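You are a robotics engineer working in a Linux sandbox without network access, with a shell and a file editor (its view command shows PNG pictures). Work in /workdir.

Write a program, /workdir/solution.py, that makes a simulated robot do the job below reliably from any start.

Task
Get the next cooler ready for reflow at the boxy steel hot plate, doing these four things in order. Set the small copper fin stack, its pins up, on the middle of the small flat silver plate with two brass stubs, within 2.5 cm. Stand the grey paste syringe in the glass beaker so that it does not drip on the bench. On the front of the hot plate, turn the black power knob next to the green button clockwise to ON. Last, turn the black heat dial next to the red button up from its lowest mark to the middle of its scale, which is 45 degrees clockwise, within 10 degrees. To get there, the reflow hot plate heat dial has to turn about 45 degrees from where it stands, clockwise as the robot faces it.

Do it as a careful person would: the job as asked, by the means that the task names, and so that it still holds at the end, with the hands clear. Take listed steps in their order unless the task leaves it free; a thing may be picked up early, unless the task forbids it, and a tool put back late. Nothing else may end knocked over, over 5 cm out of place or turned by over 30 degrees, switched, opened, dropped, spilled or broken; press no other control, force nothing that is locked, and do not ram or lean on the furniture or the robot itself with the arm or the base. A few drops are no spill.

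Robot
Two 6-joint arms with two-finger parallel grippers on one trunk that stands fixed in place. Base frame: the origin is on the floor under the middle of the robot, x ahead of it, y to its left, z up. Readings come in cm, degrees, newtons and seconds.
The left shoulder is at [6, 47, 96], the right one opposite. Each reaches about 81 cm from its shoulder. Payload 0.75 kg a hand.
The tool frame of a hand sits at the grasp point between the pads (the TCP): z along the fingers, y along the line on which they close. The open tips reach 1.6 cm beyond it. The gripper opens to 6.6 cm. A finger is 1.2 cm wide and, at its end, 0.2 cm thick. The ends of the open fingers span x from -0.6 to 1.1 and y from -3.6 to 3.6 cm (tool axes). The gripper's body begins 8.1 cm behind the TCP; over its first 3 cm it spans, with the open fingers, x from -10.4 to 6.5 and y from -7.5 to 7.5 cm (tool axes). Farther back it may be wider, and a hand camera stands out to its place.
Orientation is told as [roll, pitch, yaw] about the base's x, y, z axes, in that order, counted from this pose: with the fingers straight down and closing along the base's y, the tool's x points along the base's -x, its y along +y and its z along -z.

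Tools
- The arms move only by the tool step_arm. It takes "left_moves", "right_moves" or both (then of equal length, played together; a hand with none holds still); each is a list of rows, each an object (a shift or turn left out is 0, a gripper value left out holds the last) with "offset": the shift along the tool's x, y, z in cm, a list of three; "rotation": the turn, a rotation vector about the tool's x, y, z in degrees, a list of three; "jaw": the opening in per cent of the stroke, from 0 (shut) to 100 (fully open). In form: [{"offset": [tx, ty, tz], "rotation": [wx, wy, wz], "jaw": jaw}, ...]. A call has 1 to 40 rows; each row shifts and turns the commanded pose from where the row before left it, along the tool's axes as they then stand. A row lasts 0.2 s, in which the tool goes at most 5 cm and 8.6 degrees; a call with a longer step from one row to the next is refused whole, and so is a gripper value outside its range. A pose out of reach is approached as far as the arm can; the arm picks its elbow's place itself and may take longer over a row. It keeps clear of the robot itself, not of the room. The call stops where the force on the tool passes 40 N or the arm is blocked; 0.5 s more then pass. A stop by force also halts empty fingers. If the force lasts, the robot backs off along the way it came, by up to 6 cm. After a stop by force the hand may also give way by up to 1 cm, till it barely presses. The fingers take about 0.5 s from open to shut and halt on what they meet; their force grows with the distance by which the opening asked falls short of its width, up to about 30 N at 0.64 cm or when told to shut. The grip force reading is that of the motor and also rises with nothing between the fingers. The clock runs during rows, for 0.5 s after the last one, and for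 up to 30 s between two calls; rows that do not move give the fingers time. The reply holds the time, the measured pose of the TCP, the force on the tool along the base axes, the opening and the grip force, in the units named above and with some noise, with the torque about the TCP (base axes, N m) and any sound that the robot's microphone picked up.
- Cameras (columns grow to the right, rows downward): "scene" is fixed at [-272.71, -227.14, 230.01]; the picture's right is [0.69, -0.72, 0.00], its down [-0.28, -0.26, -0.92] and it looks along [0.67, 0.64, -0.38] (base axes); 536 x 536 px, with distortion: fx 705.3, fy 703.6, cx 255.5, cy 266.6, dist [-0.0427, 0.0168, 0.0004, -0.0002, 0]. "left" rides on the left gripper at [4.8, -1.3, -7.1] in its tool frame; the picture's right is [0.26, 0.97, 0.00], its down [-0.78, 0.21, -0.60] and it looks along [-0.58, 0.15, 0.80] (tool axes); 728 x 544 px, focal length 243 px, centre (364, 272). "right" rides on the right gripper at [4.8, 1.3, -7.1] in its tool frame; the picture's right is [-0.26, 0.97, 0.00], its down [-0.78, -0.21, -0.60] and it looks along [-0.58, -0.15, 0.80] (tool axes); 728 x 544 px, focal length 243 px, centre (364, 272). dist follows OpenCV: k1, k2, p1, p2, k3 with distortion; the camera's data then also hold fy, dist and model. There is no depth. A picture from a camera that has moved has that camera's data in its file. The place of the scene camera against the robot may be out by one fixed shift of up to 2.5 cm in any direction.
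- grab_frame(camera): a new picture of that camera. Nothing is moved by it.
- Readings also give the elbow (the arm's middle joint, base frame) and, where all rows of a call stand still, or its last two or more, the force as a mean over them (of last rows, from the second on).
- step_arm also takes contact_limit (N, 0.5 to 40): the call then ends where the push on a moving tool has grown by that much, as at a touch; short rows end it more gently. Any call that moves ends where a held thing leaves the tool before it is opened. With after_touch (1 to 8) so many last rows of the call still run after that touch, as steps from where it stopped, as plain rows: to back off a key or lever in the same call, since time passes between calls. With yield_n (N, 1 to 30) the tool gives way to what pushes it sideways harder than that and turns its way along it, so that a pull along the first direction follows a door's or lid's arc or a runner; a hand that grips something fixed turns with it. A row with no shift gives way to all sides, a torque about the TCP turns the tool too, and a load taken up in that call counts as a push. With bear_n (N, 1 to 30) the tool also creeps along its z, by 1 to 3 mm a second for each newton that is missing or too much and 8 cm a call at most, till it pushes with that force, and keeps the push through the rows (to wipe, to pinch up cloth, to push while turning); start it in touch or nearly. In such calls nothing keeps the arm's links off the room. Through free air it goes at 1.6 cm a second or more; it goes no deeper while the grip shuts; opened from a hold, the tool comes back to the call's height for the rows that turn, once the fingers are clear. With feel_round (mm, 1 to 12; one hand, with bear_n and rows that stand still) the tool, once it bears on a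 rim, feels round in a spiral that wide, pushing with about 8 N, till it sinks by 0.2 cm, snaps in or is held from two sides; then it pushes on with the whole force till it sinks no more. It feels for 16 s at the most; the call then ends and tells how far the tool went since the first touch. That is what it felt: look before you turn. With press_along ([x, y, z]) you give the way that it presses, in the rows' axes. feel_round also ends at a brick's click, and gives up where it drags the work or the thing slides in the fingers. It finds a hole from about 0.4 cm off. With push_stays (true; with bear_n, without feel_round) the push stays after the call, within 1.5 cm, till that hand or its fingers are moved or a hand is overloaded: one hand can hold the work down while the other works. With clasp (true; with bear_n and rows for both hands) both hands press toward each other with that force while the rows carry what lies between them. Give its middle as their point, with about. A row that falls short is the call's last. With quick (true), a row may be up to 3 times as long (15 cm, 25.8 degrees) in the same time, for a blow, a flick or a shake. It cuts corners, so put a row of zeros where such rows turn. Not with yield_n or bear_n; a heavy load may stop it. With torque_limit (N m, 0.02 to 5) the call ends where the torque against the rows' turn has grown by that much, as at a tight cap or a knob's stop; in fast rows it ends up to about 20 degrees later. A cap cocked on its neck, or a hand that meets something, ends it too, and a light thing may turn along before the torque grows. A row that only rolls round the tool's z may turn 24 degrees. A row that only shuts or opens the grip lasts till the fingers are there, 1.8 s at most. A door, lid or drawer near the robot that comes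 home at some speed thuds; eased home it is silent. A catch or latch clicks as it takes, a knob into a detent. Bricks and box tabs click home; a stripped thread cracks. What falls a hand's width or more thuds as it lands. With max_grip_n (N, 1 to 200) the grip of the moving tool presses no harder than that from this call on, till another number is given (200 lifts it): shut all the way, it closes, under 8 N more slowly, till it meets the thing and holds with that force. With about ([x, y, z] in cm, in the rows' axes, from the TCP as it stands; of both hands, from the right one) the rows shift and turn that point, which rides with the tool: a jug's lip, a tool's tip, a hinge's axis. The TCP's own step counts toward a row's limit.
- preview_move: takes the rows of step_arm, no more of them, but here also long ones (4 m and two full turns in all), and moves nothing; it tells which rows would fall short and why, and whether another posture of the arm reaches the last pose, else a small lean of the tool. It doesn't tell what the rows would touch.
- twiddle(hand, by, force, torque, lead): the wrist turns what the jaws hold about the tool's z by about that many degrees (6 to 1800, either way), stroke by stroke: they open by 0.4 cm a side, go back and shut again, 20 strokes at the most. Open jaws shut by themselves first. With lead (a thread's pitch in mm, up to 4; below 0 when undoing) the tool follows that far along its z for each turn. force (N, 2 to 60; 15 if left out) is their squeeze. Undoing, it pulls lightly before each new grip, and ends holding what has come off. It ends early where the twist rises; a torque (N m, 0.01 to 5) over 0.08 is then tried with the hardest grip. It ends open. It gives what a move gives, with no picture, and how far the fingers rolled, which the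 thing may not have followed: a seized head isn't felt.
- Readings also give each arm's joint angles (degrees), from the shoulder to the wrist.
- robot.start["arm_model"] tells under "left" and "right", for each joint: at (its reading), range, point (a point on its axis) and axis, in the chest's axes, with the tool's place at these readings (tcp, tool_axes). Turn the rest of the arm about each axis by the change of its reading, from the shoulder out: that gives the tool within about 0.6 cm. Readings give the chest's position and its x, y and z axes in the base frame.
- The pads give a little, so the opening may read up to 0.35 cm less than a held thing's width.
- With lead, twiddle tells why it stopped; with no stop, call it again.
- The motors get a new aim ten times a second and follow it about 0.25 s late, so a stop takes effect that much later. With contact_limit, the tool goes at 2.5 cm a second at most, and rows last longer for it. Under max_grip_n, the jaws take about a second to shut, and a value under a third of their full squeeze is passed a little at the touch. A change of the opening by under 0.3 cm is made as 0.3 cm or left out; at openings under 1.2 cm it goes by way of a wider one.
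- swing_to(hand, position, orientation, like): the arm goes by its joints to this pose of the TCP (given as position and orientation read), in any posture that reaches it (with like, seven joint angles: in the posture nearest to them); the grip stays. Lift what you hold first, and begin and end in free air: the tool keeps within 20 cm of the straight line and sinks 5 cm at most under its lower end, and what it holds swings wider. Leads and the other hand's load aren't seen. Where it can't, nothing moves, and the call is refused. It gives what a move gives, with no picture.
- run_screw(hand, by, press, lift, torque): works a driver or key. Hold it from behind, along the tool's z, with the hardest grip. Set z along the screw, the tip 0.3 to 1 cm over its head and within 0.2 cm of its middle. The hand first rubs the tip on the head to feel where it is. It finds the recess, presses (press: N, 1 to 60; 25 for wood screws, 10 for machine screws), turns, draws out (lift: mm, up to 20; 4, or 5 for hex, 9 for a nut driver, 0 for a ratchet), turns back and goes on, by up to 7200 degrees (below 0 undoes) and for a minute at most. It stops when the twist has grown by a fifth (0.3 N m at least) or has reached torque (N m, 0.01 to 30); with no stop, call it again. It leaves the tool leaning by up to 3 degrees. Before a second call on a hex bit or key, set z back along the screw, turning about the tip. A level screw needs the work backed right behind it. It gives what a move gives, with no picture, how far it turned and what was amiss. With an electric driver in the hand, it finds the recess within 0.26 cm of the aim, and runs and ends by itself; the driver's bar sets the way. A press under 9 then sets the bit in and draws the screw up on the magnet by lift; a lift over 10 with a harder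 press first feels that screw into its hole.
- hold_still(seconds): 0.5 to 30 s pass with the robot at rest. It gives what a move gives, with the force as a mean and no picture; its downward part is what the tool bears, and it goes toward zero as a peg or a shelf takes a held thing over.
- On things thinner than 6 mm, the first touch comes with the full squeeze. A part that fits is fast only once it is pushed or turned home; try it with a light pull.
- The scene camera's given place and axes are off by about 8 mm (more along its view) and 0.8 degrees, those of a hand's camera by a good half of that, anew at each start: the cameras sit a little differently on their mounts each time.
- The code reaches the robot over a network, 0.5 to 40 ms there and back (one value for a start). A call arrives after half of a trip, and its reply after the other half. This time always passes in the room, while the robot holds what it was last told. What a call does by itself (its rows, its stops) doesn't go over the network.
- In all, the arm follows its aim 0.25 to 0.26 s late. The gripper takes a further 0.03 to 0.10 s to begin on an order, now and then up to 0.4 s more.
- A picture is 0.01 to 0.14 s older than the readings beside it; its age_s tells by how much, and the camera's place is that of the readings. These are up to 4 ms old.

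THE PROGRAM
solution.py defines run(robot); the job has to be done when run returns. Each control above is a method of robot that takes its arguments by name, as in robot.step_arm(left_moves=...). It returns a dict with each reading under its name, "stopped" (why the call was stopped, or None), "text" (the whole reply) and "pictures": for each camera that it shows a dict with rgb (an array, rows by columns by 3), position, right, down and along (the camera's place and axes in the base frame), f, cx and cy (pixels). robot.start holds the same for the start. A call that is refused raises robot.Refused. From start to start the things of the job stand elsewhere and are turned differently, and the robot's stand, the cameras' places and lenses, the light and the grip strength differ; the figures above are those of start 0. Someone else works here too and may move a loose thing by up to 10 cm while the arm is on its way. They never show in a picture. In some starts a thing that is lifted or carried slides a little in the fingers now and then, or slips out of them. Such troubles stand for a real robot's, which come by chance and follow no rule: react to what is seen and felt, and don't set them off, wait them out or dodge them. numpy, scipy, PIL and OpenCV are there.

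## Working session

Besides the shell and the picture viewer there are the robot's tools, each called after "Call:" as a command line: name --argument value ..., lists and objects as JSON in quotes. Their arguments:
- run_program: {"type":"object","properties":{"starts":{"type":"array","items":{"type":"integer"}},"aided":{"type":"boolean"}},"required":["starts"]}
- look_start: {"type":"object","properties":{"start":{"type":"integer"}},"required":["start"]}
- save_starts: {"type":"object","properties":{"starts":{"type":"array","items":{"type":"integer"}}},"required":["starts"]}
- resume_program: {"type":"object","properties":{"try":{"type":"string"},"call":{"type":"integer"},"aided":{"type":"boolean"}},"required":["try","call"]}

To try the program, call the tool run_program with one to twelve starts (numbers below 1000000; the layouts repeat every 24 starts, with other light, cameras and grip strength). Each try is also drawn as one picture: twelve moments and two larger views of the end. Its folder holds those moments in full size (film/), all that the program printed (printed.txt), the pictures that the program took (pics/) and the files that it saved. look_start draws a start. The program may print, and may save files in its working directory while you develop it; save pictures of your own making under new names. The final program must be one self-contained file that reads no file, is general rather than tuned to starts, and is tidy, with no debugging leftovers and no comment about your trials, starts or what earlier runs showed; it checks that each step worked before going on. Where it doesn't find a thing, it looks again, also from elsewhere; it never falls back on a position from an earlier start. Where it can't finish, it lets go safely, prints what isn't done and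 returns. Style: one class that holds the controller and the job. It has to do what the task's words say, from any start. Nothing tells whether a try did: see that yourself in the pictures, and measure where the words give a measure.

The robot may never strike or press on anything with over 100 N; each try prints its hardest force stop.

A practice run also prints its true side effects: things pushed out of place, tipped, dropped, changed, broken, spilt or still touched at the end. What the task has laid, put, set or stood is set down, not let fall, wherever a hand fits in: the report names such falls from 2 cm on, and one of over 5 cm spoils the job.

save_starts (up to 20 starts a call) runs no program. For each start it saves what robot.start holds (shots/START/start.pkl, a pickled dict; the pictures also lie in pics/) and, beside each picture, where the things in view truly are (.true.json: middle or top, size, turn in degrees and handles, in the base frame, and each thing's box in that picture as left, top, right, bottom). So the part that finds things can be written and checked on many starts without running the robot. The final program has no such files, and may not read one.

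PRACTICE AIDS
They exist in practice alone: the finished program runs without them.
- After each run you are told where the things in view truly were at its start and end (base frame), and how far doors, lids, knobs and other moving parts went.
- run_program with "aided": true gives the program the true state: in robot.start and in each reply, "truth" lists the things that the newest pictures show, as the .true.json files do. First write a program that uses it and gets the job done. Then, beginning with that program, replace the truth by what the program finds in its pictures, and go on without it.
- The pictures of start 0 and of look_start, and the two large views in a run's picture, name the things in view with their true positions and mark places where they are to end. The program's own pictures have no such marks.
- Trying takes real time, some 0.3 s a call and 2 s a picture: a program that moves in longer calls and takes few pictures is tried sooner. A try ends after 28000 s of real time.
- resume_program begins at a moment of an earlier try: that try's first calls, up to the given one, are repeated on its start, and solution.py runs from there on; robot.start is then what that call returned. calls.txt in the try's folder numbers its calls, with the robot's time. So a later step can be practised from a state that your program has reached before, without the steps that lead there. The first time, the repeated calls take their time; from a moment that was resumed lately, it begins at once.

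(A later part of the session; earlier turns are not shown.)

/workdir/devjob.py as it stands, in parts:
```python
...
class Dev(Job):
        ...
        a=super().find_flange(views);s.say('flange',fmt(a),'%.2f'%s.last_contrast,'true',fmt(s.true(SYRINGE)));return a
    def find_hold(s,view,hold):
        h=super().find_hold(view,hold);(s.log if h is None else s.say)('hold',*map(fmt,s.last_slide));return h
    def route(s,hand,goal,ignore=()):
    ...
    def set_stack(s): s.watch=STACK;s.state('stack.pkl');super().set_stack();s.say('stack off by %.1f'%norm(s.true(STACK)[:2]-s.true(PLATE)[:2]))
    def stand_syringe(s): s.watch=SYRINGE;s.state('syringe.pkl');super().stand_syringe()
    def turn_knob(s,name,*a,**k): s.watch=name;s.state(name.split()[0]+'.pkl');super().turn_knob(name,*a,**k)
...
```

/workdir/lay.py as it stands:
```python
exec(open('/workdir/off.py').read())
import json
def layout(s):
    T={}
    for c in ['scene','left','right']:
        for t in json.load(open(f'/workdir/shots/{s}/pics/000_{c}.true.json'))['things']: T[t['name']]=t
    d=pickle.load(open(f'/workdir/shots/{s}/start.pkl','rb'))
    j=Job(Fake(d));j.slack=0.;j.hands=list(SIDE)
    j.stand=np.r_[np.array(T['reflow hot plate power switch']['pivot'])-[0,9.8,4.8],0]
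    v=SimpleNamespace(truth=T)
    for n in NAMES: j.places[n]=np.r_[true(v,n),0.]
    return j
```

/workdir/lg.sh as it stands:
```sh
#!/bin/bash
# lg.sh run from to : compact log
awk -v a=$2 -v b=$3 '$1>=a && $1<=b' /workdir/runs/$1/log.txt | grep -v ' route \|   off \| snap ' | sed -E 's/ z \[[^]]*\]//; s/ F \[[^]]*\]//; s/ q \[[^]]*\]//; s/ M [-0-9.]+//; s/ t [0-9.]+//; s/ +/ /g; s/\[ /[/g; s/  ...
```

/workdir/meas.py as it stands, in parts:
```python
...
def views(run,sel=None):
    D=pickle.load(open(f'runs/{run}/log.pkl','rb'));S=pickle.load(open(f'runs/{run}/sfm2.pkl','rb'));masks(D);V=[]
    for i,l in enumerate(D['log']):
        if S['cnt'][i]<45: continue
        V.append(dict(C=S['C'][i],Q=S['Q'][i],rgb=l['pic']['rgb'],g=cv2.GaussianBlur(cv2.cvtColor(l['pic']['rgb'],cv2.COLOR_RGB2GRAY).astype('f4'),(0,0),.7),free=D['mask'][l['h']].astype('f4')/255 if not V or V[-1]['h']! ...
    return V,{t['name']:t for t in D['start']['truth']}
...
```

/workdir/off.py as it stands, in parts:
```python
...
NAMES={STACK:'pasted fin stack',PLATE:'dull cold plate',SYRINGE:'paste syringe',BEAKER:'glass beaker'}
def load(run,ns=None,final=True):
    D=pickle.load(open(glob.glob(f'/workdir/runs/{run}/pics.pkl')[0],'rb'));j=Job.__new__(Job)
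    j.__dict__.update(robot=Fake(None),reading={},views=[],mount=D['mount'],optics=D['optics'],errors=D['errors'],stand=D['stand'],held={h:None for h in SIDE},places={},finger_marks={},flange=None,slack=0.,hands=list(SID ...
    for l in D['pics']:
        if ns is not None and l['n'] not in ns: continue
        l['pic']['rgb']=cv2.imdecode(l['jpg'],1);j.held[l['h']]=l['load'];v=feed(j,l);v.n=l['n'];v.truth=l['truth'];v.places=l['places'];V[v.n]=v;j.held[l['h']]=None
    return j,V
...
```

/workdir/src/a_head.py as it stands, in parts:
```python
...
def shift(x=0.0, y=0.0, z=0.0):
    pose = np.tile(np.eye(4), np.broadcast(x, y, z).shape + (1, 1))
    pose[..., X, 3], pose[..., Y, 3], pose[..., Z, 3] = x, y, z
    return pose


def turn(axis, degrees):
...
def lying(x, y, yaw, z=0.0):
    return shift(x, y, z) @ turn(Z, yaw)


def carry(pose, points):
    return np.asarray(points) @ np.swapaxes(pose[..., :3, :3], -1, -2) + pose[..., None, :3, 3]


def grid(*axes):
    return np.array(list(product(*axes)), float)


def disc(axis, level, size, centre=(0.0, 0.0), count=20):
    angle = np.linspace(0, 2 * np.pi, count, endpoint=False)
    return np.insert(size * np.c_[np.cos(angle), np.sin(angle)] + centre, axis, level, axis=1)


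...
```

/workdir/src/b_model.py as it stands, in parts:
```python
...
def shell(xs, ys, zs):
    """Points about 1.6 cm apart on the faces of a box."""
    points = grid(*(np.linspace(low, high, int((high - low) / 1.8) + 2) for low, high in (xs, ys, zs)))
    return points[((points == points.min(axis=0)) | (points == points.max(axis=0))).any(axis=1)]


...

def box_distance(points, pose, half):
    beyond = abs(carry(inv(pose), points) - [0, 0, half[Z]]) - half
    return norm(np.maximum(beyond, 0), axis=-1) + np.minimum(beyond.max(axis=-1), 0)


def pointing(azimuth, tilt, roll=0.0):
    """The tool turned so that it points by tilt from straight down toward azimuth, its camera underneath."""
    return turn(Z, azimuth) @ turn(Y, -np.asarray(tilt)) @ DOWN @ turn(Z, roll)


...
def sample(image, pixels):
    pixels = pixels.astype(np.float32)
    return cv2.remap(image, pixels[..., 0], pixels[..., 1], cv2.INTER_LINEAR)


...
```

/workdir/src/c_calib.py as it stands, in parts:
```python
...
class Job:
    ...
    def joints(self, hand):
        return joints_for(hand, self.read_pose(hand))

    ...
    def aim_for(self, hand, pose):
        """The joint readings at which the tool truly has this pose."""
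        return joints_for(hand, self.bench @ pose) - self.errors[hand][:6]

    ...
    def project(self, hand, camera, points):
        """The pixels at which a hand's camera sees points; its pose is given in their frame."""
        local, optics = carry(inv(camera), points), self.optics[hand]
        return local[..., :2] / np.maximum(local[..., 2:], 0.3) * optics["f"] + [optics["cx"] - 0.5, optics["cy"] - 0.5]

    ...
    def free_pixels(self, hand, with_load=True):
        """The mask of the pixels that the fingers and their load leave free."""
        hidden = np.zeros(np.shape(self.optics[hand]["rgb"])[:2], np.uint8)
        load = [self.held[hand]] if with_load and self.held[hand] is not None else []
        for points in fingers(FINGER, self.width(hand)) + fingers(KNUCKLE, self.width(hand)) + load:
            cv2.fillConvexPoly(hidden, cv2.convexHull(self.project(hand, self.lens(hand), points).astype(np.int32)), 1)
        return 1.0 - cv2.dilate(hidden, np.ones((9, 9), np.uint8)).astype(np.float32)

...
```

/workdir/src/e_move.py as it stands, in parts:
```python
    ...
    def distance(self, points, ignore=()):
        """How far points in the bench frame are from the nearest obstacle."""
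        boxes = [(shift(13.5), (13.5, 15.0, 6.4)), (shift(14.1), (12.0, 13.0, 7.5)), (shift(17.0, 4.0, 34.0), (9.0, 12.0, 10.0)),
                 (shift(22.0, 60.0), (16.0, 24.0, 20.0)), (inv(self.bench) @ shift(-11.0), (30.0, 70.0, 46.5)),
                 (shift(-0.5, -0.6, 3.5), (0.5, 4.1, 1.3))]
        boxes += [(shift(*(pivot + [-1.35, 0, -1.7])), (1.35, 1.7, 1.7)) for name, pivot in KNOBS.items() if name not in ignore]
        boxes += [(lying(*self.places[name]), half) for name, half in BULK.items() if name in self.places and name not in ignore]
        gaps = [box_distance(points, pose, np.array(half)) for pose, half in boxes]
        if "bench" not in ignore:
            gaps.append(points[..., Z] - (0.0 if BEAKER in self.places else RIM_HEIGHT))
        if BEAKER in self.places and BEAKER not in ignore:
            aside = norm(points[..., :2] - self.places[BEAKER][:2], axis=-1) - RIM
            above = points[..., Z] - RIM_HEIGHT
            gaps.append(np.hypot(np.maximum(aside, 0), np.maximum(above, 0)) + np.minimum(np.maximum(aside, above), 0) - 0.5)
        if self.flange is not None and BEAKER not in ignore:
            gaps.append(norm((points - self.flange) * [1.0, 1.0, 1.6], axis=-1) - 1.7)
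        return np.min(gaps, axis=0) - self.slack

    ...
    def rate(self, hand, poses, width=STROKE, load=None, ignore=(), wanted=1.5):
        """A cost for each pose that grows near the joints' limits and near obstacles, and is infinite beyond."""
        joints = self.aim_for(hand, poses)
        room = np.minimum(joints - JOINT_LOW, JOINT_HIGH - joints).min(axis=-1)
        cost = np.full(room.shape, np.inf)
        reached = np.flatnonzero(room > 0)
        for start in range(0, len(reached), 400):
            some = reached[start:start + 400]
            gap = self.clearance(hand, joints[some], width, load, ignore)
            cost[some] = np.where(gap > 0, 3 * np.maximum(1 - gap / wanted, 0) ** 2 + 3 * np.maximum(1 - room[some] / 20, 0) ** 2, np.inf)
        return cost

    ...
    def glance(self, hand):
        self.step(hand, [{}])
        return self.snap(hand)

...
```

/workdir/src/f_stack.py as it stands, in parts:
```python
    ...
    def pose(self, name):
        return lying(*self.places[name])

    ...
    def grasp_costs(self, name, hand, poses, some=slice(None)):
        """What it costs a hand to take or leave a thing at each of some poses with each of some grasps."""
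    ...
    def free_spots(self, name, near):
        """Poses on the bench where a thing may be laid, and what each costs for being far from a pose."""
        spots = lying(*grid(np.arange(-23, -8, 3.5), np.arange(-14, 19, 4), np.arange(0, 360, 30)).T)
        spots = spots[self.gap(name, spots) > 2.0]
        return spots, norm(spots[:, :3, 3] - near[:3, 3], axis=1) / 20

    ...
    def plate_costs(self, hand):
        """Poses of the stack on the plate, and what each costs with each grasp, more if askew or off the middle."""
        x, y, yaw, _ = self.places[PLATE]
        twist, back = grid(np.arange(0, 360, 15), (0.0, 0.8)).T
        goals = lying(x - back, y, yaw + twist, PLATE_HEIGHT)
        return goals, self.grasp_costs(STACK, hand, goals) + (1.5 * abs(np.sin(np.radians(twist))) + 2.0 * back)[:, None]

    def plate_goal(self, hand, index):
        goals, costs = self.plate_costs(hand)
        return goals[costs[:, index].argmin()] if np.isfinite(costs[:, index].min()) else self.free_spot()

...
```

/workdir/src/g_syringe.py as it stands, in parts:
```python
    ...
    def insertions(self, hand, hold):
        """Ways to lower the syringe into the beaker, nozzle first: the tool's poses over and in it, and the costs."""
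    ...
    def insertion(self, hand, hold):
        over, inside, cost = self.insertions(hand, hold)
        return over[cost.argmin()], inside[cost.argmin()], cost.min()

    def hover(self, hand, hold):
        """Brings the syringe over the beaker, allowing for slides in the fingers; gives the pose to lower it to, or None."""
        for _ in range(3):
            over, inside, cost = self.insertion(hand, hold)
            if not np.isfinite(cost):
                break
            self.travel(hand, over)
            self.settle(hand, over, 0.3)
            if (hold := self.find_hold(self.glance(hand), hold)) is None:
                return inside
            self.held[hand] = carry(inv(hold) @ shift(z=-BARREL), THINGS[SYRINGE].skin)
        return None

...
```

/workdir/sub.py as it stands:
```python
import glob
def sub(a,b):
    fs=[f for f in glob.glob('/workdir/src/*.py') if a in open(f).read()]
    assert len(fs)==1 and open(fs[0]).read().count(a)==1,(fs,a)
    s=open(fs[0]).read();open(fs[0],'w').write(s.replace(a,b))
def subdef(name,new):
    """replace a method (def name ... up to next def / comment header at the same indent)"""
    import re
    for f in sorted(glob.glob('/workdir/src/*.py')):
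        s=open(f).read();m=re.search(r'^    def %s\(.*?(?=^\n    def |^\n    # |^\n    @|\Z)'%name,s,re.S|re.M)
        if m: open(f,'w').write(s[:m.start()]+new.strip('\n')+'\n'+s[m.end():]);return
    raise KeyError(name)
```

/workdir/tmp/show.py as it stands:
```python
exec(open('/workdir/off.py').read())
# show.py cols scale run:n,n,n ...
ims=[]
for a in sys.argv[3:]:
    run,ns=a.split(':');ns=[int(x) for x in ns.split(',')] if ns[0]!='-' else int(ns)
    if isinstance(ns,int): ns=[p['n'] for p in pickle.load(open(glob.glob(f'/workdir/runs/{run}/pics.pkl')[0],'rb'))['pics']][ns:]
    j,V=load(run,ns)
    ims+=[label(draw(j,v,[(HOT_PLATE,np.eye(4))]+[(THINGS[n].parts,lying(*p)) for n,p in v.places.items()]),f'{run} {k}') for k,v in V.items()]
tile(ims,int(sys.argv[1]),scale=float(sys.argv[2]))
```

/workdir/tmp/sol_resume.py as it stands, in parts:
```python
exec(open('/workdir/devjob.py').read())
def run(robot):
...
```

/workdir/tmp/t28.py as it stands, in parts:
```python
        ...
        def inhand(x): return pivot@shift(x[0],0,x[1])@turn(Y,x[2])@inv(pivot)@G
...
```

Call:
resume_program --try "017_start10" --call 88 --aided true

```text
start 10: the program ran to its end; ended at 299 s after 57 calls; force stops 0; side effects: none; picture: runs/020_start10/film.png
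truly, at the start (base frame, cm): pasted fin stack middle [51.8, -1.5, 86.1], turned -54.0 degrees; dull cold plate middle [56.7, 13.1, 85.7], turned 129.0 degrees; paste syringe middle [40.7, 1.0, 85.9], turned 121.0 degrees; glass beaker middle [38.5, -21.7, 89.7], turned -83.0 degrees; reflow hot plate power switch middle [61.8, -0.2, 89.8], turned to 0.0 degrees (shut 0.0, open 90.0); reflow hot plate heat dial middle [61.8, -20.8, 91.0], turned to 0.0 degrees (shut 0.0, open 90.0); contact thermometer middle [52.0, -33.6, 86.2], turned 70.0 degrees; reflow hot plate stop button middle [62.4, -13.4, 89.8], slid to -0.0 (shut 0.0, open 0.4); reflow hot plate start button middle [62.4, -7.7, 89.8], slid to -0.0 (shut 0.0, open 0.4)
truly, at the end (base frame, cm): pasted fin stack middle [57.4, 12.5, 87.5], turned -51.0 degrees; dull cold plate middle [56.7, 13.1, 85.7], turned 129.0 degrees; paste syringe middle [38.7, -22.3, 90.6], turned 132.0 degrees; glass beaker middle [38.5, -21.7, 89.7], turned -83.0 degrees; reflow hot plate power switch middle [61.8, -0.2, 89.8], turned to 0.0 degrees (shut 0.0, open 90.0); reflow hot plate heat dial middle [61.8, -20.8, 91.0], turned to 0.0 degrees (shut 0.0, open 90.0); new filter cartridge middle [50.0, 47.0, 87.0], turned -87.0 degrees; contact thermometer middle [52.0, -33.6, 86.2], turned 70.0 degrees; fume extractor filter door middle [68.2, 44.5, 100.6], turned to 0.0 degrees (shut 0.0, open 110.0)
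truly, parts that move: reflow hot plate power switch turns from 0 (shut) to 90 (open) degrees: 0 at the start, 0 to 0 on the way, 0 at the end; reflow hot plate heat dial turns from 0 (shut) to 90 (open) degrees: 0 at the start, 0 to 0 on the way, 0 at the end; reflow hot plate stop button slides from 0 (shut) to 4 (open) mm: -0 at the start, -0 to -0 on the way, -0 at the end; reflow hot plate start button slides from 0 (shut) to 4 (open) mm: -0 at the start, -0 to -0 on the way, -0 at the end; fume extractor filter door turns from 0 (shut) to 110 (open) degrees: 0 at the start, 0 to 0 on the way, 0 at the end; soldering bench solder drawer slides from 0 (shut) to 384 (open) mm: 0 at the start, 0 to 0 on the way, 0 at the end; fume extractor fan turns from 0 (shut) to 360 (open) degrees: 0 at the start, 0 to 0 on the way, 0 at the end
88 plan syringe right 85 None 3.3
104 in-hand jump syringe [-0.1 -0.1 -0.2] [-0.5 -0.1  1.5] z 5.5
111 hold [ 0.2 15.  -0.2  1.5] 2.6 2.1
112 in-hand jump syringe [-0.4 -0.1  1.7] [-0.5 -0.1  2.7] z 8.8
117 hold [  1.4 -30.    0.   -0.5] 3.7 3.3
118 in-hand jump syringe [-0.4  0.1  2.5] [ 0.1 -0.  -0.3] z 12.3
144 flange [-23.6 -14.   10.7] 0.62 true [-24.2 -12.3   5.6 132.   67. ]
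145 real 140 s, cpu 34, clock 299
```

```bash
cd /workdir; ./lg.sh 020_start10 100 128 | cut -c1-260; python3 tmp/show.py 3 .7 020_start10:107,111,117 2>&1 | tail -3; grep -n snap runs/020_start10/log.txt
```

```text
100 right 2 p [-20.42 7.79 2.03] w 1.71 32.8 S [-22.1 11.1 1.1 120. 15.]
101 right 3 p [-20.51 7.67 2.54] w 1.71 32.7 S [-22.2 10.9 1.6 120. 14.] inhand [-0.13 0. -0.18]
102 right 1 p [-20.4 7.78 3.2] w 1.71 32.7 S [-22.2 11.1 2.2 120. 14.] inhand [-0.01 -0.05 -0.11]
103 right 1 p [-20.42 7.79 4.33] w 1.71 33.1 S [-22.2 11. 3.4 120. 14.] inhand [-0.1 -0.09 -0.2]
104 ## in-hand jump syringe [-0.1 -0.1 -0.2] [-0.5 -0.1 1.5] z 5.5
104 right 1 p [-20.4 7.68 5.48] w 1.83 0.6 S [-21.8 11. 2.9 116. 24.] inhand [-0.49 -0.06 1.45]
105 right 18 p [-24.69 -2.42 20.89] w 1.71 32.7 S [-24.8 -2.4 16.2 148. 69.] inhand [-0.48 -0.13 1.8]
106 right 1 p [-24.72 -2.46 20.95] w 1.71 32.4 S [-24.9 -2.4 16.3 148. 69.] inhand [-0.44 -0.12 1.71]
107 find beaker [107] [-24.38 -11.92 -11. 0.] true [-24.4 -11.7 -83.] [0.73, 0.37, 0.09, 0.2, 0.18, 0.89]
108 right 14 p [-24.9 -11.83 21.14] w 1.68 32.6 S [-22.7 -13.2 17.2 -29. 105.] inhand [-0.33 -0.09 1.7]
109 right 1 p [-24.85 -11.68 20.51] w 1.68 32.9 S [-22.7 -13.1 16.6 -32. 105.] inhand [-0.35 -0.1 1.67]
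110 right 1 p [-24.85 -11.67 20.5] w 1.68 32.9 S [-22.7 -13.1 16.6 -32. 105.] inhand [-0.36 -0.11 1.67]
111 ## hold [0.2 15. -0.2 1.5] 2.6 2.1
112 ## in-hand jump syringe [-0.4 -0.1 1.7] [-0.5 -0.1 2.7] z 8.8
112 right 40 p [-34.92 -18.27 8.84] w 1.68 32.4 S [-38.3 -20.9 6.4 -146. 11.] inhand [-0.55 -0.07 2.71]
113 right 40 p [-27.68 -10.26 21.16] w 1.68 33.0 S [-28.8 -7.7 17.1 132. 105.] inhand [-0.37 0.09 2.56]
114 right 8 p [-24.6 -11.47 20.97] w 1.68 33.6 S [-24.6 -8.2 17.3 87. 114.] inhand [-0.38 0.12 2.55]
115 right 1 p [-24.59 -11.53 20.49] w 1.68 33.9 S [-24.6 -8.3 16.8 88. 114.] inhand [-0.36 0.14 2.51]
116 right 1 p [-24.59 -11.54 20.46] w 1.68 33.4 S [-24.6 -8.3 16.8 88. 114.] inhand [-0.39 0.13 2.52]
117 ## hold [1.4 -30. 0. -0.5] 3.7 3.3
118 ## in-hand jump syringe [-0.4 0.1 2.5] [0.1 -0. -0.3] z 12.3
118 right 40 p [-33.38 -13.72 12.26] w 1.68 33.4 S [-37.3 -15.1 9.5 -155. 24.] inhand [0.14 -0.05 -0.33]
119 right 37 p [-23.23 -13.2 21.24] w 1.68 32.4 S [-23.2 -13.4 16.1 139. 73.] inhand [0.26 0.07 -0.22]
120 right 1 p [-23.26 -12.77 21.51] w 1.68 32.6 S [-23.2 -13. 16.4 138. 73.] inhand [0.22 0.02 -0.23]
121 right 1 p [-23.25 -12.75 21.52] w 1.68 32.9 S [-23.2 -12.9 16.4 138. 73.] inhand [0.27 0.07 -0.27]
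122 hold [0. 3. 0.1 -0.5] 2.3 2.3
123 right 1 p [-23.31 -12.52 20.62] w 1.68 32.7 S [-23.2 -12.7 15.5 136. 73.] inhand [0.23 0.02 -0.22]
124 right 2 p [-23.52 -12.4 19.26] w 1.68 32.4 S [-23.5 -12.7 14.2 138. 74.] inhand [0.21 -0.04 -0.28]
125 right 1 p [-23.65 -12.33 18.14] w 1.68 32.7 S [-23.6 -12.5 13. 137. 73.] inhand [0.3 0.05 -0.25]
126 right 1 p [-23.91 -12.13 17.07] w 1.68 33.1 S [-23.8 -12.3 12. 137. 73.] inhand [0.21 0.08 -0.27]
127 right 2 p [-24.07 -11.99 15.85] w 1.68 32.4 S [-24. -12.2 10.7 137. 73.] inhand [0.26 0.02 -0.2]
128 right 1 p [-24.26 -11.81 14.62] w 1.68 33.5 S [-24.2 -12.1 9.5 138. 74.] inhand [0.22 -0.01 -0.2]
10:92 snap right
39:107 snap right
47:111 snap right
58:117 snap right
68:122 snap right
104:141 snap right
109:144 snap right
```

View /workdir/tmp/a.png

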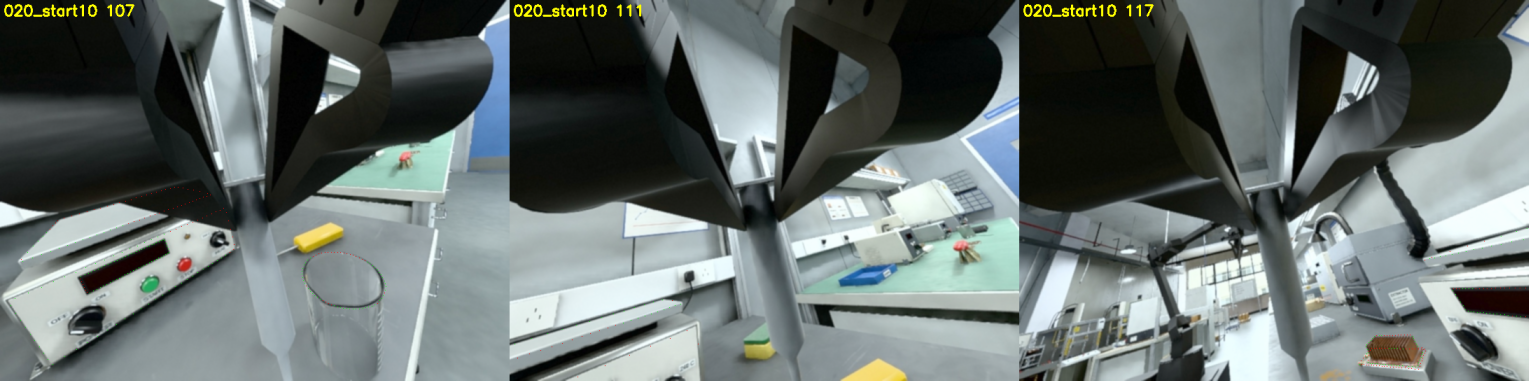

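```bash
cd /workdir; cat > tmp/e2.py <<'E'
from sub import *
subdef('find_hold','''
    def find_hold(self, hand, views, hold):
        """The tool's pose on the held syringe by the two edges of its barrel, or None if it has not slid from this hold."""
        slides = grid(np.arange(-0.6, 2.1, 0.2), np.arange(-30, 16, 3), np.arange(-0.15, 0.16, 0.03), np.arange(-2, 2.1, 0.5))
        depth, pitch, aside, yaw = slides.T
        pads, lens, free = TIPS @ shift(z=-0.8), self.lens(hand), self.free_pixels(hand, with_load=False)
        poses = pads @ shift(0.0, aside, depth) @ turn(Y, pitch) @ turn(Z, yaw) @ inv(hold @ pads)
        axes = carry(poses, grid(np.linspace(-3.0, 2.8, 20), [0.0], [0.0]))
        across = np.cross(poses[:, :3, X], lens[:3, 3] - poses[:, :3, 3])[:, None]
        scores = -0.1 * ((slides / [1.0, 15.0, 0.18, 2.4]) ** 2).sum(axis=1)
        for side, view in product((across, -across), views):
            inner, outer = (self.project(hand, lens, axes + size * side / norm(side, axis=2, keepdims=True))
                            for size in (BARREL - 0.03, BARREL + 0.03))
            contrast = (sample(view.grey, inner) - sample(view.grey, outer)) * (sample(free, outer) > 0.99)
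            contrast = np.minimum(abs(contrast.reshape(len(poses), -1, 4).mean(axis=2)), 0.2)
            scores += np.log1p(contrast / 0.03).mean(axis=1) / len(views)
        unmoved = scores[(abs(depth) < 0.5) & (abs(pitch) < 5)].max()
        self.last_slide = slides[scores.argmax()], scores.max(), unmoved
        return inv(poses[scores.argmax()]) if scores.max() > unmoved + 0.3 else None
''')
sub('''            if (hold := self.find_hold(self.glance(hand), hold)) is None:''','''            self.glance(hand)
            if (hold := self.find_hold(hand, self.views[-2:], hold)) is None:''')
sub('''        over, inside, cost = self.insertions(hand, hold)
        return over''','''        """The best of these ways from the arm's present posture."""
        over, inside, cost = self.insertions(hand, hold)
        cost += abs(self.aim_for(hand, over) - self.joints(hand)).max(axis=1) / 60
        return over''')
s=open('devjob.py').read()
s=s.replace("def find_hold(s,view,hold):\n        h=super().find_hold(view,hold)","def find_hold(s,*a):\n        h=super().find_hold(*a)")
open('devjob.py','w').write(s)
E
PYTHONPATH=. python3 tmp/e2.py
cat > tmp/t41.py <<'E'
exec(open('/workdir/off.py').read())
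D=pickle.load(open('tmp/inhand.pkl','rb'))
for i in (2,13,15,27): D[i]['S']=None
tip=lambda P:carry(P,[[5.3,0,.9]])[0]
for ids in [(0,1),(1,2),(3,4),(5,6),(6,7),(8,9),(31,32),(16,),(23,),(26,),(6,)]:
    d=D[ids[-1]];j=Job.__new__(Job);j.optics={'h':d['optics']};j.lens=lambda h:d['lens'];j.free_pixels=lambda h,with_load:d['free'].astype('f4')
    V=[SimpleNamespace(hand='h',grey=D[i]['grey'].astype('f4')) for i in ids]
    h=j.find_hold('h',V,inv(d['G']@shift(z=BARREL)));T=d['S'] if d['S'] is not None else d['G'];a=j.last_slide
    S=d['G'] if h is None else inv(h)@shift(z=-BARREL)
    err=lambda P:norm(np.cross(tip(P)-tip(T),T[:3,0]))
    print(ids,a[0],'%.2f %.2f'%a[1:],'SLID' if h is not None else '    ','before %.1f after %.1f'%(err(d['G']),err(S)))
j,V=load('020_start10',[107,111,117,122]);j.reading['right_grip_width']=1.7
for ids in [(107,),(111,),(117,),(122,),(107,111),(111,117),(117,122)]:
    j.find_hold('right',[V[i] for i in ids],GRASPS[SYRINGE].holds[85]);print(ids,j.last_slide)
E
python3 tmp/t41.py
```

```text
(0, 1) [ 0.4   0.    0.12 -1.  ] 3.37 3.37      before 0.5 after 0.5
(1, 2) [ 0.6   0.    0.06 -1.  ] 3.14 3.08      before 0.0 after 0.0
(3, 4) [ 1.2  -3.    0.03 -0.5 ] 2.66 1.85 SLID before 1.5 after 0.1
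(5, 6) [ 0.4   3.   -0.06  0.  ] 3.09 3.09      before 0.3 after 0.3
(6, 7) [ 0.4   0.   -0.06  0.  ] 2.81 2.81      before 0.7 after 0.7
(8, 9) [-0.2 -3.   0.  -1. ] 2.51 2.51      before 0.2 after 0.2
(31, 32) [-0.6   0.   -0.03  0.  ] 3.55 3.54      before 0.8 after 0.8
(16,) [  0.6  -18.    -0.03   0.  ] 2.94 1.70 SLID before 3.1 after 0.2
(23,) [ 1.4 -3.   0.   0. ] 2.81 1.75 SLID before 2.0 after 0.1
(26,) [ 0.   -6.   -0.03  0.  ] 2.53 2.43      before 0.8 after 0.8
(6,) [ 0.2   0.   -0.03 -0.5 ] 3.27 3.27      before 0.3 after 0.3
(107,) (array([  0.6 , -18.  ,  -0.06,   0.  ]), np.float64(2.775729513698154), np.float64(1.7340742785003451))
(111,) (array([  0.6 , -12.  ,  -0.06,  -0.5 ]), np.float64(2.4837877220577664), np.float64(2.1266021478441024))
(117,) (array([  1.4 , -18.  ,  -0.03,   0.  ]), np.float64(3.550313900841607), np.float64(2.906968354013231))
(122,) (array([ 0.4 , -9.  ,  0.06,  2.  ]), np.float64(1.9317234642770555), np.float64(1.579345033062829))
(107, 111) (array([  0.4 , -21.  ,  -0.06,   0.  ]), np.float64(2.4259576616817053), np.float64(1.842786863439613))
(111, 117) (array([  1.2 , -18.  ,  -0.06,   0.5 ]), np.float64(2.850359976477093), np.float64(2.3749909389283923))
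(117, 122) (array([  1.4 , -15.  ,  -0.03,   0.  ]), np.float64(2.5854661277665034), np.float64(2.10331581597858))
```

```bash
cd /workdir; cat tmp/t26.py; cat > tmp/t30.py <<'E'
exec(open('/workdir/lay.py').read())
for s in range(24):
    j=layout(s);print(s,'stand',j.stand[:3].round(0),*[f'{n[:5]} {j.places[n][:3].round(0)}' for n in NAMES])
E
python3 tmp/t30.py; grep '##' runs/018_start23/log.txt | cut -c1-200
```

```text
exec(open('/workdir/lay.py').read())
G=grid((1, -1), np.arange(-20, 41, 10), (0.0, 1.2, 3.2, 5.2), SYRINGE_LEANS)
for s in map(int,sys.argv[1:]):
    j=layout(s);t=time.time();out=[]
    for k in range(4):
        takes={h:j.grasp_costs(STACK,h,j.pose(STACK)[None])[0] for h in j.hands}
        if min(c.min() for c in takes.values())>4:
            h,touch,pull=j.drag_plan();j.places[STACK][:2]+=pull[:2,3];out.append('drag');continue
        h,i,spot=j.carry_plan(STACK,takes,{h:j.plate_costs(h)[1].min(axis=0) for h in j.hands},5.)
        out.append('%s %.1f'%(h[0],j.last_cost))
        if spot is None: break
        j.places[STACK]=np.r_[spot[:2,3],arc(spot[1,0],spot[0,0]),0]
    j.places[STACK]=j.places[PLATE]+[0,0,0,1.4];out.append('|')
    for k in range(3):
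        try: h,i,spot=j.syringe_plan()
        except Trouble as e: out.append(str(e));break
        out.append('%s %s %.1f'%(h[0],G[i],j.last_cost))
        if spot is None: break
        j.places[SYRINGE]=np.r_[spot[:2,3],arc(spot[1,0],spot[0,0]),0];out.append(j.places[SYRINGE])
    print(s,*out,'%.0f s'%(time.time()-t),flush=True)
0 stand [ 68. -15.  85.] fin s [ -4.  -0. -70.] cold  [ -7.  23. 129.] syrin [ -17.    7. -162.] beake [-22. -13.  90.]
1 stand [68. -5. 85.] fin s [ -9.  -4. -33.] cold  [-19.  18.  54.] syrin [-23. -12.  10.] beake [-23. -19.  90.]
2 stand [ 58. -15.  85.] fin s [ -10.  -12. -170.] cold  [-15.  21. -73.] syrin [-22.   2. 141.] beake [-23. -15.  90.]
3 stand [58.  5. 85.] fin s [ -6.  -9. 134.] cold  [-15.  16.  15.] syrin [-25.  -2. 100.] beake [-26. -18.  86.]
4 stand [58.  5. 85.] fin s [-4. -5. 15.] cold  [ -19.    9. -132.] syrin [-20.  -8. -79.] beake [-13. -15.  90.]
5 stand [58. -5. 85.] fin s [-10.  -2.  97.] cold  [ -8.  22. 161.] syrin [ -23.    9. -118.] beake [-24.  -4. -59.]
6 stand [63.  0. 85.] fin s [-27.  -2.  90.] cold  [-8. 17. 50.] syrin [ -12.  -11. -116.] beake [-23. -16.  90.]
7 stand [63.  0. 85.] fin s [-13.  -5.  11.] cold  [-11.   7.  -6.] syrin [-20.   5.  93.] beake [-26. -18. -88.]
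8 stand [63. 30. 85.] fin s [-8.  3.  0.] cold  [ -7.  14. 166.] syrin [-18.   7.  79.] beake [-24. -10. 175.]
9 stand [58.  5. 85.] fin s [  -4.    5. -179.] cold  [-17.  15. 157.] syrin [-21.   7.   5.] beake [-14. -14. -94.]
10 stand [ 63. -10.  85.] fin s [-11.   8. -54.] cold  [ -6.  22. 129.] syrin [-22.  11. 121.] beake [-24. -12. -83.]
11 stand [58. -5. 85.] fin s [  -8.    6. -114.] cold  [-19.  17. 171.] syrin [-22.   0. -47.] beake [-24. -16.  27.]
12 stand [58. -5. 85.] fin s [ -8. -17. -80.] cold  [ -7.  10. -27.] syrin [-23.  -6.  63.] beake [ -26.  -30. -174.]
13 stand [58. -5. 85.] fin s [ -8.   5. 153.] cold  [ -17.   23. -104.] syrin [-19.   8. -85.] beake [ -16.  -10. -104.]
14 stand [58. -5. 85.] fin s [ -6.  -8. -69.] cold  [ -17.   19. -130.] syrin [-21.   4. -57.] beake [ -23.  -11. -156.]
15 stand [ 68. -15.  85.] fin s [ -7.   9. 145.] cold  [-16.  21.  17.] syrin [  -4.   -5. -106.] beake [-23.  -8. -68.]
16 stand [58. -5. 85.] fin s [ -9.   3. 134.] cold  [ -14.   17. -147.] syrin [ -25.   -1. -174.] beake [-24. -14. 112.]
17 stand [ 63. -10.  85.] fin s [ -8.  -8. 162.] cold  [-15.  18. 173.] syrin [-26.  -9.  49.] beake [-23. -21.  90.]
18 stand [58. -5. 85.] fin s [ -4.   7. -69.] cold  [-20.  14.  19.] syrin [-14.  -1. 139.] beake [-24. -21. 103.]
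19 stand [63. -5. 85.] fin s [-6. -1. 71.] cold  [-17.  17. -77.] syrin [ -17.   -3. -147.] beake [-21. -17. 156.]
20 stand [63.  0. 85.] fin s [ -7.  -4. 108.] cold  [ -9.  11. 129.] syrin [-22.   4. -47.] beake [-21. -14.  81.]
21 stand [ 63. -10.  85.] fin s [ -6.   2. 151.] cold  [-16.  20. 151.] syrin [-24.  -7. 144.] beake [ -11.  -12. -168.]
22 stand [63. 10. 85.] fin s [ -7.   5. 174.] cold  [-16.  18.  74.] syrin [-24.   1.  84.] beake [ -26.  -22. -171.]
23 stand [63.  0. 85.] fin s [-13.  -6.  43.] cold  [ -9.  18. -27.] syrin [-26.  -3.  36.] beake [-23. -18.  90.]
46 ## state stack.pkl
46 ## plan fin stack right 6 P[-16.  -6.   0.] 5.9
49 ## moved fin stack [-12.7  -6.3   1.2] [-11.  -13.3   1.1] hand P[-14.   -7.1   7.9]
58 ## real 375 s, cpu 78, clock 157
```

```bash
cd /workdir; cat > mc.py <<'E'
# usage: mc.py NAMEKEY seed count  -- ideal execution of the planners with one thing moved
import os;os.environ['OMP_NUM_THREADS']=os.environ['OPENBLAS_NUM_THREADS']='1'
exec(open('/workdir/lay.py').read())
def place(P): return np.r_[P[:2,3],arc(P[1,0],P[0,0]),P[2,3]]
class Ideal(Job):
    def drag(s,name,hand,touch,pull): s.out.append('drag'+str(pull[:2,3].round(0)));s.places[name][:2]+=pull[:2,3];s.n+=1
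    def drag_stack(s,*a): s.drag(STACK,*a)
    def carry_stack(s,hand,index,spot):
        s.out.append('%s%.1f'%(hand[0],s.last_cost));s.worst=max(s.worst,s.last_cost);s.n+=1
        s.taken=STACK,hand,index;del s.places[STACK];s.places[STACK]=place(s.plate_goal(hand,index) if spot is None else spot)
    def carry_syringe(s,hand,index,spot):
        s.out.append('%s%.1f'%(hand[0],s.last_cost));s.worst=max(s.worst,s.last_cost);s.n+=1
        if spot is None: return True
        s.places[SYRINGE]=place(spot)
    def syringe_stands(s): s.flange=np.r_[s.places[BEAKER][:2],FLANGE_HEIGHT];return True
    def twist(s,name,hand,hold,a,b): s.out.append('t%s%.0f:%.1f'%(hand[0],b,s.last_cost));s.worst=max(s.worst,s.last_cost);return True
    def push(s,name,hand,hold,a,b): s.out.append('p%s%.0f:%.1f'%(hand[0],b,s.last_cost));s.worst=max(s.worst,s.last_cost);return True
    def read_knob(s,name,hand,felt): return min(felt,90) if name[0]=='p' or s.out[-1][0]=='t' else felt-3
HULL={STACK:THINGS[STACK].skin,SYRINGE:THINGS[SYRINGE].skin,PLATE:shell((-5,6.8),(-3.5,3.5),(0,1.4)),BEAKER:disc(Z,1.,3.6)}
def make(s,moved=None):
    j=layout(s);j.__class__=Ideal;j.out=[];j.worst=0;j.n=0
    j.hands=[h for h in SIDE if (np.isfinite(hands_ok(j,h))).all()]
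    if moved: j.places[moved[0]]=np.array(moved[1],float)
    return j
def hands_ok(j,h):
    azimuth,tilt,roll,away=grid(np.arange(-60,61,10),(22,36,50),(-30,0,30),(24,30,36)).T
    P=j.places;j.places={};j.slack=4.;c=j.rate(h,shift(-2.,0,3.)@pointing(azimuth,tilt,roll)@shift(z=-away));j.places=P;j.slack=0.
    return np.array([0. if (c<1).sum()>=15 else np.inf])
def perturb(j,name,rng,lo=5):
    p0=j.places[name].copy()
    for _ in range(200):
        a=rng.uniform(0,2*np.pi);r=rng.uniform(lo,10);p=p0+[r*np.cos(a),r*np.sin(a),rng.uniform(-25,25),0]
        pts=carry(lying(*p),HULL[name])
        if min(j.distance(pts,(name,'bench')).min(),(pts[:,0]+29.5).min())>.8 and pts[:,0].max()<-.5: j.places[name]=p;return p
def play(j,steps='sy'):
    try:
        if 's' in steps: j.set_stack()
        else: j.places[STACK]=j.places[PLATE]+[0,0,0,1.4]
        j.out.append('|')
        if 'y' in steps: j.stand_syringe()
        else: j.syringe_stands();del j.places[SYRINGE]
        j.out.append('|')
        if 'p' in steps: j.turn_knob('power knob',90.,True)
        if 'h' in steps: j.turn_knob('heat dial',45.)
        return True
    except Trouble as e: j.out.append('FAIL '+str(e));return False
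if __name__=='__main__':
    name,steps={'stack':(STACK,'s'),'plate':(PLATE,'sp'),'syringe':(SYRINGE,'y'),'beaker':(BEAKER,'yh')}[sys.argv[1]]
    rng=np.random.default_rng(int(sys.argv[2]));N=int(sys.argv[3]);bad=0;t=time.time();tot=0
    for k in range(N):
        s=k%24;j=make(s);p=perturb(j,name,rng)
        if p is None: continue
        p=p.copy();ok=play(j,steps);bad+=not ok;tot+=j.n
        if not ok or j.worst>13 or j.n>3: print(s,list(map(float,p.round(1))),*j.out,flush=True)
    print(sys.argv[1],'failed',bad,'of',N,'moves',tot,'%.0f s'%(time.time()-t))
E
(python3 mc.py stack 1 96 > tmp/mc1.txt; python3 mc.py plate 1 48 >> tmp/mc1.txt) & (python3 mc.py syringe 1 72 > tmp/mc2.txt;python3 mc.py beaker 1 48 >> tmp/mc2.txt) ; wait; cat tmp/mc1.txt tmp/mc2.txt
```

```text
Still running in the background as job /tmp/bash_jobs.1000/951994650839 (pid 5496).
```

```bash
cd /workdir; cat tmp/mc1.txt tmp/mc2.txt
```

```text
19 [-11.6, -7.3, 72.1, 0.0] FAIL the fin stack cannot be brought to its place
19 [-8.9, -9.8, 63.9, 0.0] r18.5 r10.7 r4.1 | |
stack failed 1 of 96 moves 141 751 s
1 [-13.0, 16.2, 50.2, 0.0] drag[-8.  8.] l1.5 | | tl18:13.1 pl98:7.4
syringe failed 0 of 72 moves 75 490 s
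6 [-17.5, -8.3, 99.2, 0.0] | r14.4 r3.3 | tr45:6.7
13 [-7.3, -8.2, -83.0, 0.0] | l4.1 | FAIL the heat dial is out of reach
15 [-18.9, -2.3, -85.8, 0.0] | FAIL the syringe cannot be brought to its place
beaker failed 2 of 48 moves 48 438 s
```

```bash
cd /workdir; cat tmp/mc1.txt | tail -4; cat > tmp/t42.py <<'E'
__name__='x';exec(open('/workdir/mc.py').read())
for s,p in ((23,[-11,-13.3,41,0]),(19,[-11.6,-7.3,72.1,0]),(19,[-8.9,-9.8,63.9,0])):
    j=make(s,(STACK,p));print(s,j.hands,j.stand,{k:v.round(0) for k,v in j.places.items()})
    takes={h:j.grasp_costs(STACK,h,j.pose(STACK)[None])[0] for h in j.hands};fin={h:j.plate_costs(h)[1].min(axis=0) for h in j.hands}
    for h in j.hands: print(h,'takes',takes[h].round(0),'\n fin',fin[h].round(0))
    spots,det=j.free_spots(STACK,j.pose(STACK));print(len(spots),np.unique(spots[:,:2,3],axis=0).tolist())
E
python3 tmp/t42.py
```

```text
19 [-11.6, -7.3, 72.1, 0.0] FAIL the fin stack cannot be brought to its place
19 [-8.9, -9.8, 63.9, 0.0] r18.5 r10.7 r4.1 | |
stack failed 1 of 96 moves 141 751 s
1 [-13.0, 16.2, 50.2, 0.0] drag[-8.  8.] l1.5 | | tl18:13.1 pl98:7.4
23 ['left', 'right'] [62.9  0.  85.   0. ] {'fin stack': array([-11., -13.,  41.,   0.]), 'cold plate': array([ -9.,  18., -27.,   0.]), 'syringe': array([-26.,  -3.,  36.,   0.]), 'beaker': array([-23., -18.,  90.,   0.])}
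left takes [inf inf inf inf inf inf inf inf inf inf inf inf inf inf inf inf inf inf inf inf inf inf inf inf inf inf inf inf inf inf inf inf inf inf inf inf] 
 fin [1. 1. 3. 2. 3. 3. 0. 1. 2. 0. 1. 2. 1. 1. 3. 1. 2. 3. 1. 1. 3. 2. 3. 3. 0. 1. 2. 0. 1. 2. 1. 1. 3. 1. 2. 3.]
right takes [inf inf inf inf  3. inf inf inf inf inf inf inf inf inf inf inf inf inf inf inf inf inf inf inf inf inf inf inf inf inf inf inf inf inf inf inf] 
 fin [inf inf inf inf inf inf inf inf inf inf inf inf inf inf inf inf inf inf inf inf inf inf inf inf inf inf inf inf inf inf inf inf inf inf inf inf]
210 [[-23.0, 10.0], [-23.0, 14.0], [-23.0, 18.0], [-19.5, 6.0], [-19.5, 10.0], [-19.5, 14.0], [-16.0, -10.0], [-16.0, -6.0], [-16.0, -2.0], [-16.0, 2.0], [-16.0, 6.0], [-16.0, 10.0], [-12.5, -14.0], [-12.5, -10.0], [-12.5, -6.0], [-12.5, -2.0], [-12.5, 2.0], [-12.5, 6.0], [-9.0, -14.0], [-9.0, -10.0], [-9.0, -6.0], [-9.0, -2.0], [-9.0, 2.0], [-9.0, 6.0]]
19 ['left', 'right'] [62.9 -5.  85.   0. ] {'fin stack': array([-12.,  -7.,  72.,   0.]), 'cold plate': array([-17.,  17., -77.,   0.]), 'syringe': array([ -17.,   -3., -147.,    0.]), 'beaker': array([-21., -17., 156.,   0.])}
left takes [inf inf inf inf inf inf inf inf inf inf inf inf inf inf inf inf inf inf inf inf inf inf inf inf inf inf inf inf inf inf inf inf inf inf inf inf] 
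 fin [0. 1. 2. 0. 0. 2. 0. 1. 2. 0. 1. 2. 0. 1. 2. 1. 1. 3. 0. 1. 2. 0. 1. 2. 0. 1. 2. 0. 1. 2. 0. 1. 2. 1. 1. 3.]
right takes [inf inf inf inf  2.  4.  2. inf inf inf inf inf inf inf inf inf inf inf inf inf inf  2. inf inf inf inf inf inf inf inf inf inf inf inf inf inf] 
 fin [inf inf inf inf inf inf inf inf inf inf inf inf inf  6.  5.  2.  2.  3. inf inf inf inf inf inf inf inf inf inf inf inf inf  6.  5.  2.  2.  3.]
46 [[-12.5, -10.0], [-9.0, -14.0], [-9.0, -10.0], [-9.0, -6.0], [-9.0, 6.0]]
19 ['left', 'right'] [62.9 -5.  85.   0. ] {'fin stack': array([ -9., -10.,  64.,   0.]), 'cold plate': array([-17.,  17., -77.,   0.]), 'syringe': array([ -17.,   -3., -147.,    0.]), 'beaker': array([-21., -17., 156.,   0.])}
left takes [inf inf inf inf inf inf inf inf inf inf inf inf inf inf inf inf inf inf inf inf inf inf inf inf inf inf inf inf inf inf inf inf inf inf inf inf] 
 fin [0. 1. 2. 0. 0. 2. 0. 1. 2. 0. 1. 2. 0. 1. 2. 1. 1. 3. 0. 1. 2. 0. 1. 2. 0. 1. 2. 0. 1. 2. 0. 1. 2. 1. 1. 3.]
right takes [inf inf inf inf inf  5.  3.  2.  3.  1.  3. inf inf inf inf inf inf inf  2. inf inf inf inf inf inf inf inf inf inf inf inf inf inf inf inf inf] 
 fin [inf inf inf inf inf inf inf inf inf inf inf inf inf  6.  5.  2.  2.  3. inf inf inf inf inf inf inf inf inf inf inf inf inf  6.  5.  2.  2.  3.]
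46 [[-12.5, -10.0], [-9.0, -14.0], [-9.0, -10.0], [-9.0, -6.0], [-9.0, 6.0]]
```

```bash
cd /workdir; cat tmp/mc1.txt | tail -n +4; cat > tmp/t43.py <<'E'
__name__='x';exec(open('/workdir/mc.py').read())
import cProfile,pstats
j=make(23,(STACK,[-11,-13.3,41,0]))
spots,det=j.free_spots(STACK,j.pose(STACK))
pr=cProfile.Profile();pr.enable()
t=time.time();C={h:j.grasp_costs(STACK,h,spots) for h in j.hands};print(time.time()-t,[np.isfinite(c).mean() for c in C.values()])
pr.disable();pstats.Stats(pr).sort_stats('tottime').print_stats(6)
E
python3 tmp/t43.py | head -30
```

```text
1 [-13.0, 16.2, 50.2, 0.0] drag[-8.  8.] l1.5 | | tl18:13.1 pl98:7.4
6.810397386550903 [np.float64(0.20105820105820105), np.float64(0.11190476190476191)]
         44525 function calls in 6.811 seconds

   Ordered by: internal time
   List reduced from 111 to 6 due to restriction <6>

   ncalls  tottime  percall  cumtime  percall filename:lineno(function)
     1128    3.178    0.003    3.178    0.003 {method 'reduce' of 'numpy.ufunc' objects}
      482    1.396    0.003    5.832    0.012 <string>:212(box_distance)
      560    1.119    0.002    1.130    0.002 <string>:52(carry)
       52    0.219    0.004    6.534    0.126 <string>:653(distance)
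      482    0.151    0.000    0.151    0.000 {built-in method builtins.abs}
```

```bash
cd /workdir; cat > tmp/e3.py <<'E'
from sub import *
sub('''    beyond = abs(carry(inv(pose), points) - [0, 0, half[Z]]) - half
    return norm(np.maximum(beyond, 0), axis=-1) + np.minimum(beyond.max(axis=-1), 0)
''','''    """How far points are from a box of some half sizes that stands on a pose."""
    into = inv(pose @ shift(z=half[Z]))
    beyond = abs(into[:3, :3] @ points.reshape(-1, 3).T + into[:3, 3:]) - np.c_[list(half)]
    return (norm(np.maximum(beyond, 0), axis=0) + np.minimum(beyond.max(axis=0), 0)).reshape(points.shape[:-1])
''')
sub("box_distance(points, pose, np.array(half))","box_distance(points, pose, half)")
sub('''        for start in range(0, len(reached), 400):
            some = reached[start:start + 400]''','''        for start in range(0, len(reached), 40):
            some = reached[start:start + 40]''')
E
PYTHONPATH=. python3 tmp/e3.py; python3 tmp/t43.py | head -14; cat tmp/mc1.txt | tail -n +4
```

```text
3.8604085445404053 [np.float64(0.20105820105820105), np.float64(0.11190476190476191)]
         476167 function calls in 3.861 seconds

   Ordered by: internal time
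   List reduced from 115 to 6 due to restriction <6>

   ncalls  tottime  percall  cumtime  percall filename:lineno(function)
     4158    1.096    0.000    2.482    0.001 <string>:212(box_distance)
     9668    0.477    0.000    0.477    0.000 {method 'reduce' of 'numpy.ufunc' objects}
      448    0.283    0.001    3.260    0.007 <string>:655(distance)

1 [-13.0, 16.2, 50.2, 0.0] drag[-8.  8.] l1.5 | | tl18:13.1 pl98:7.4
```

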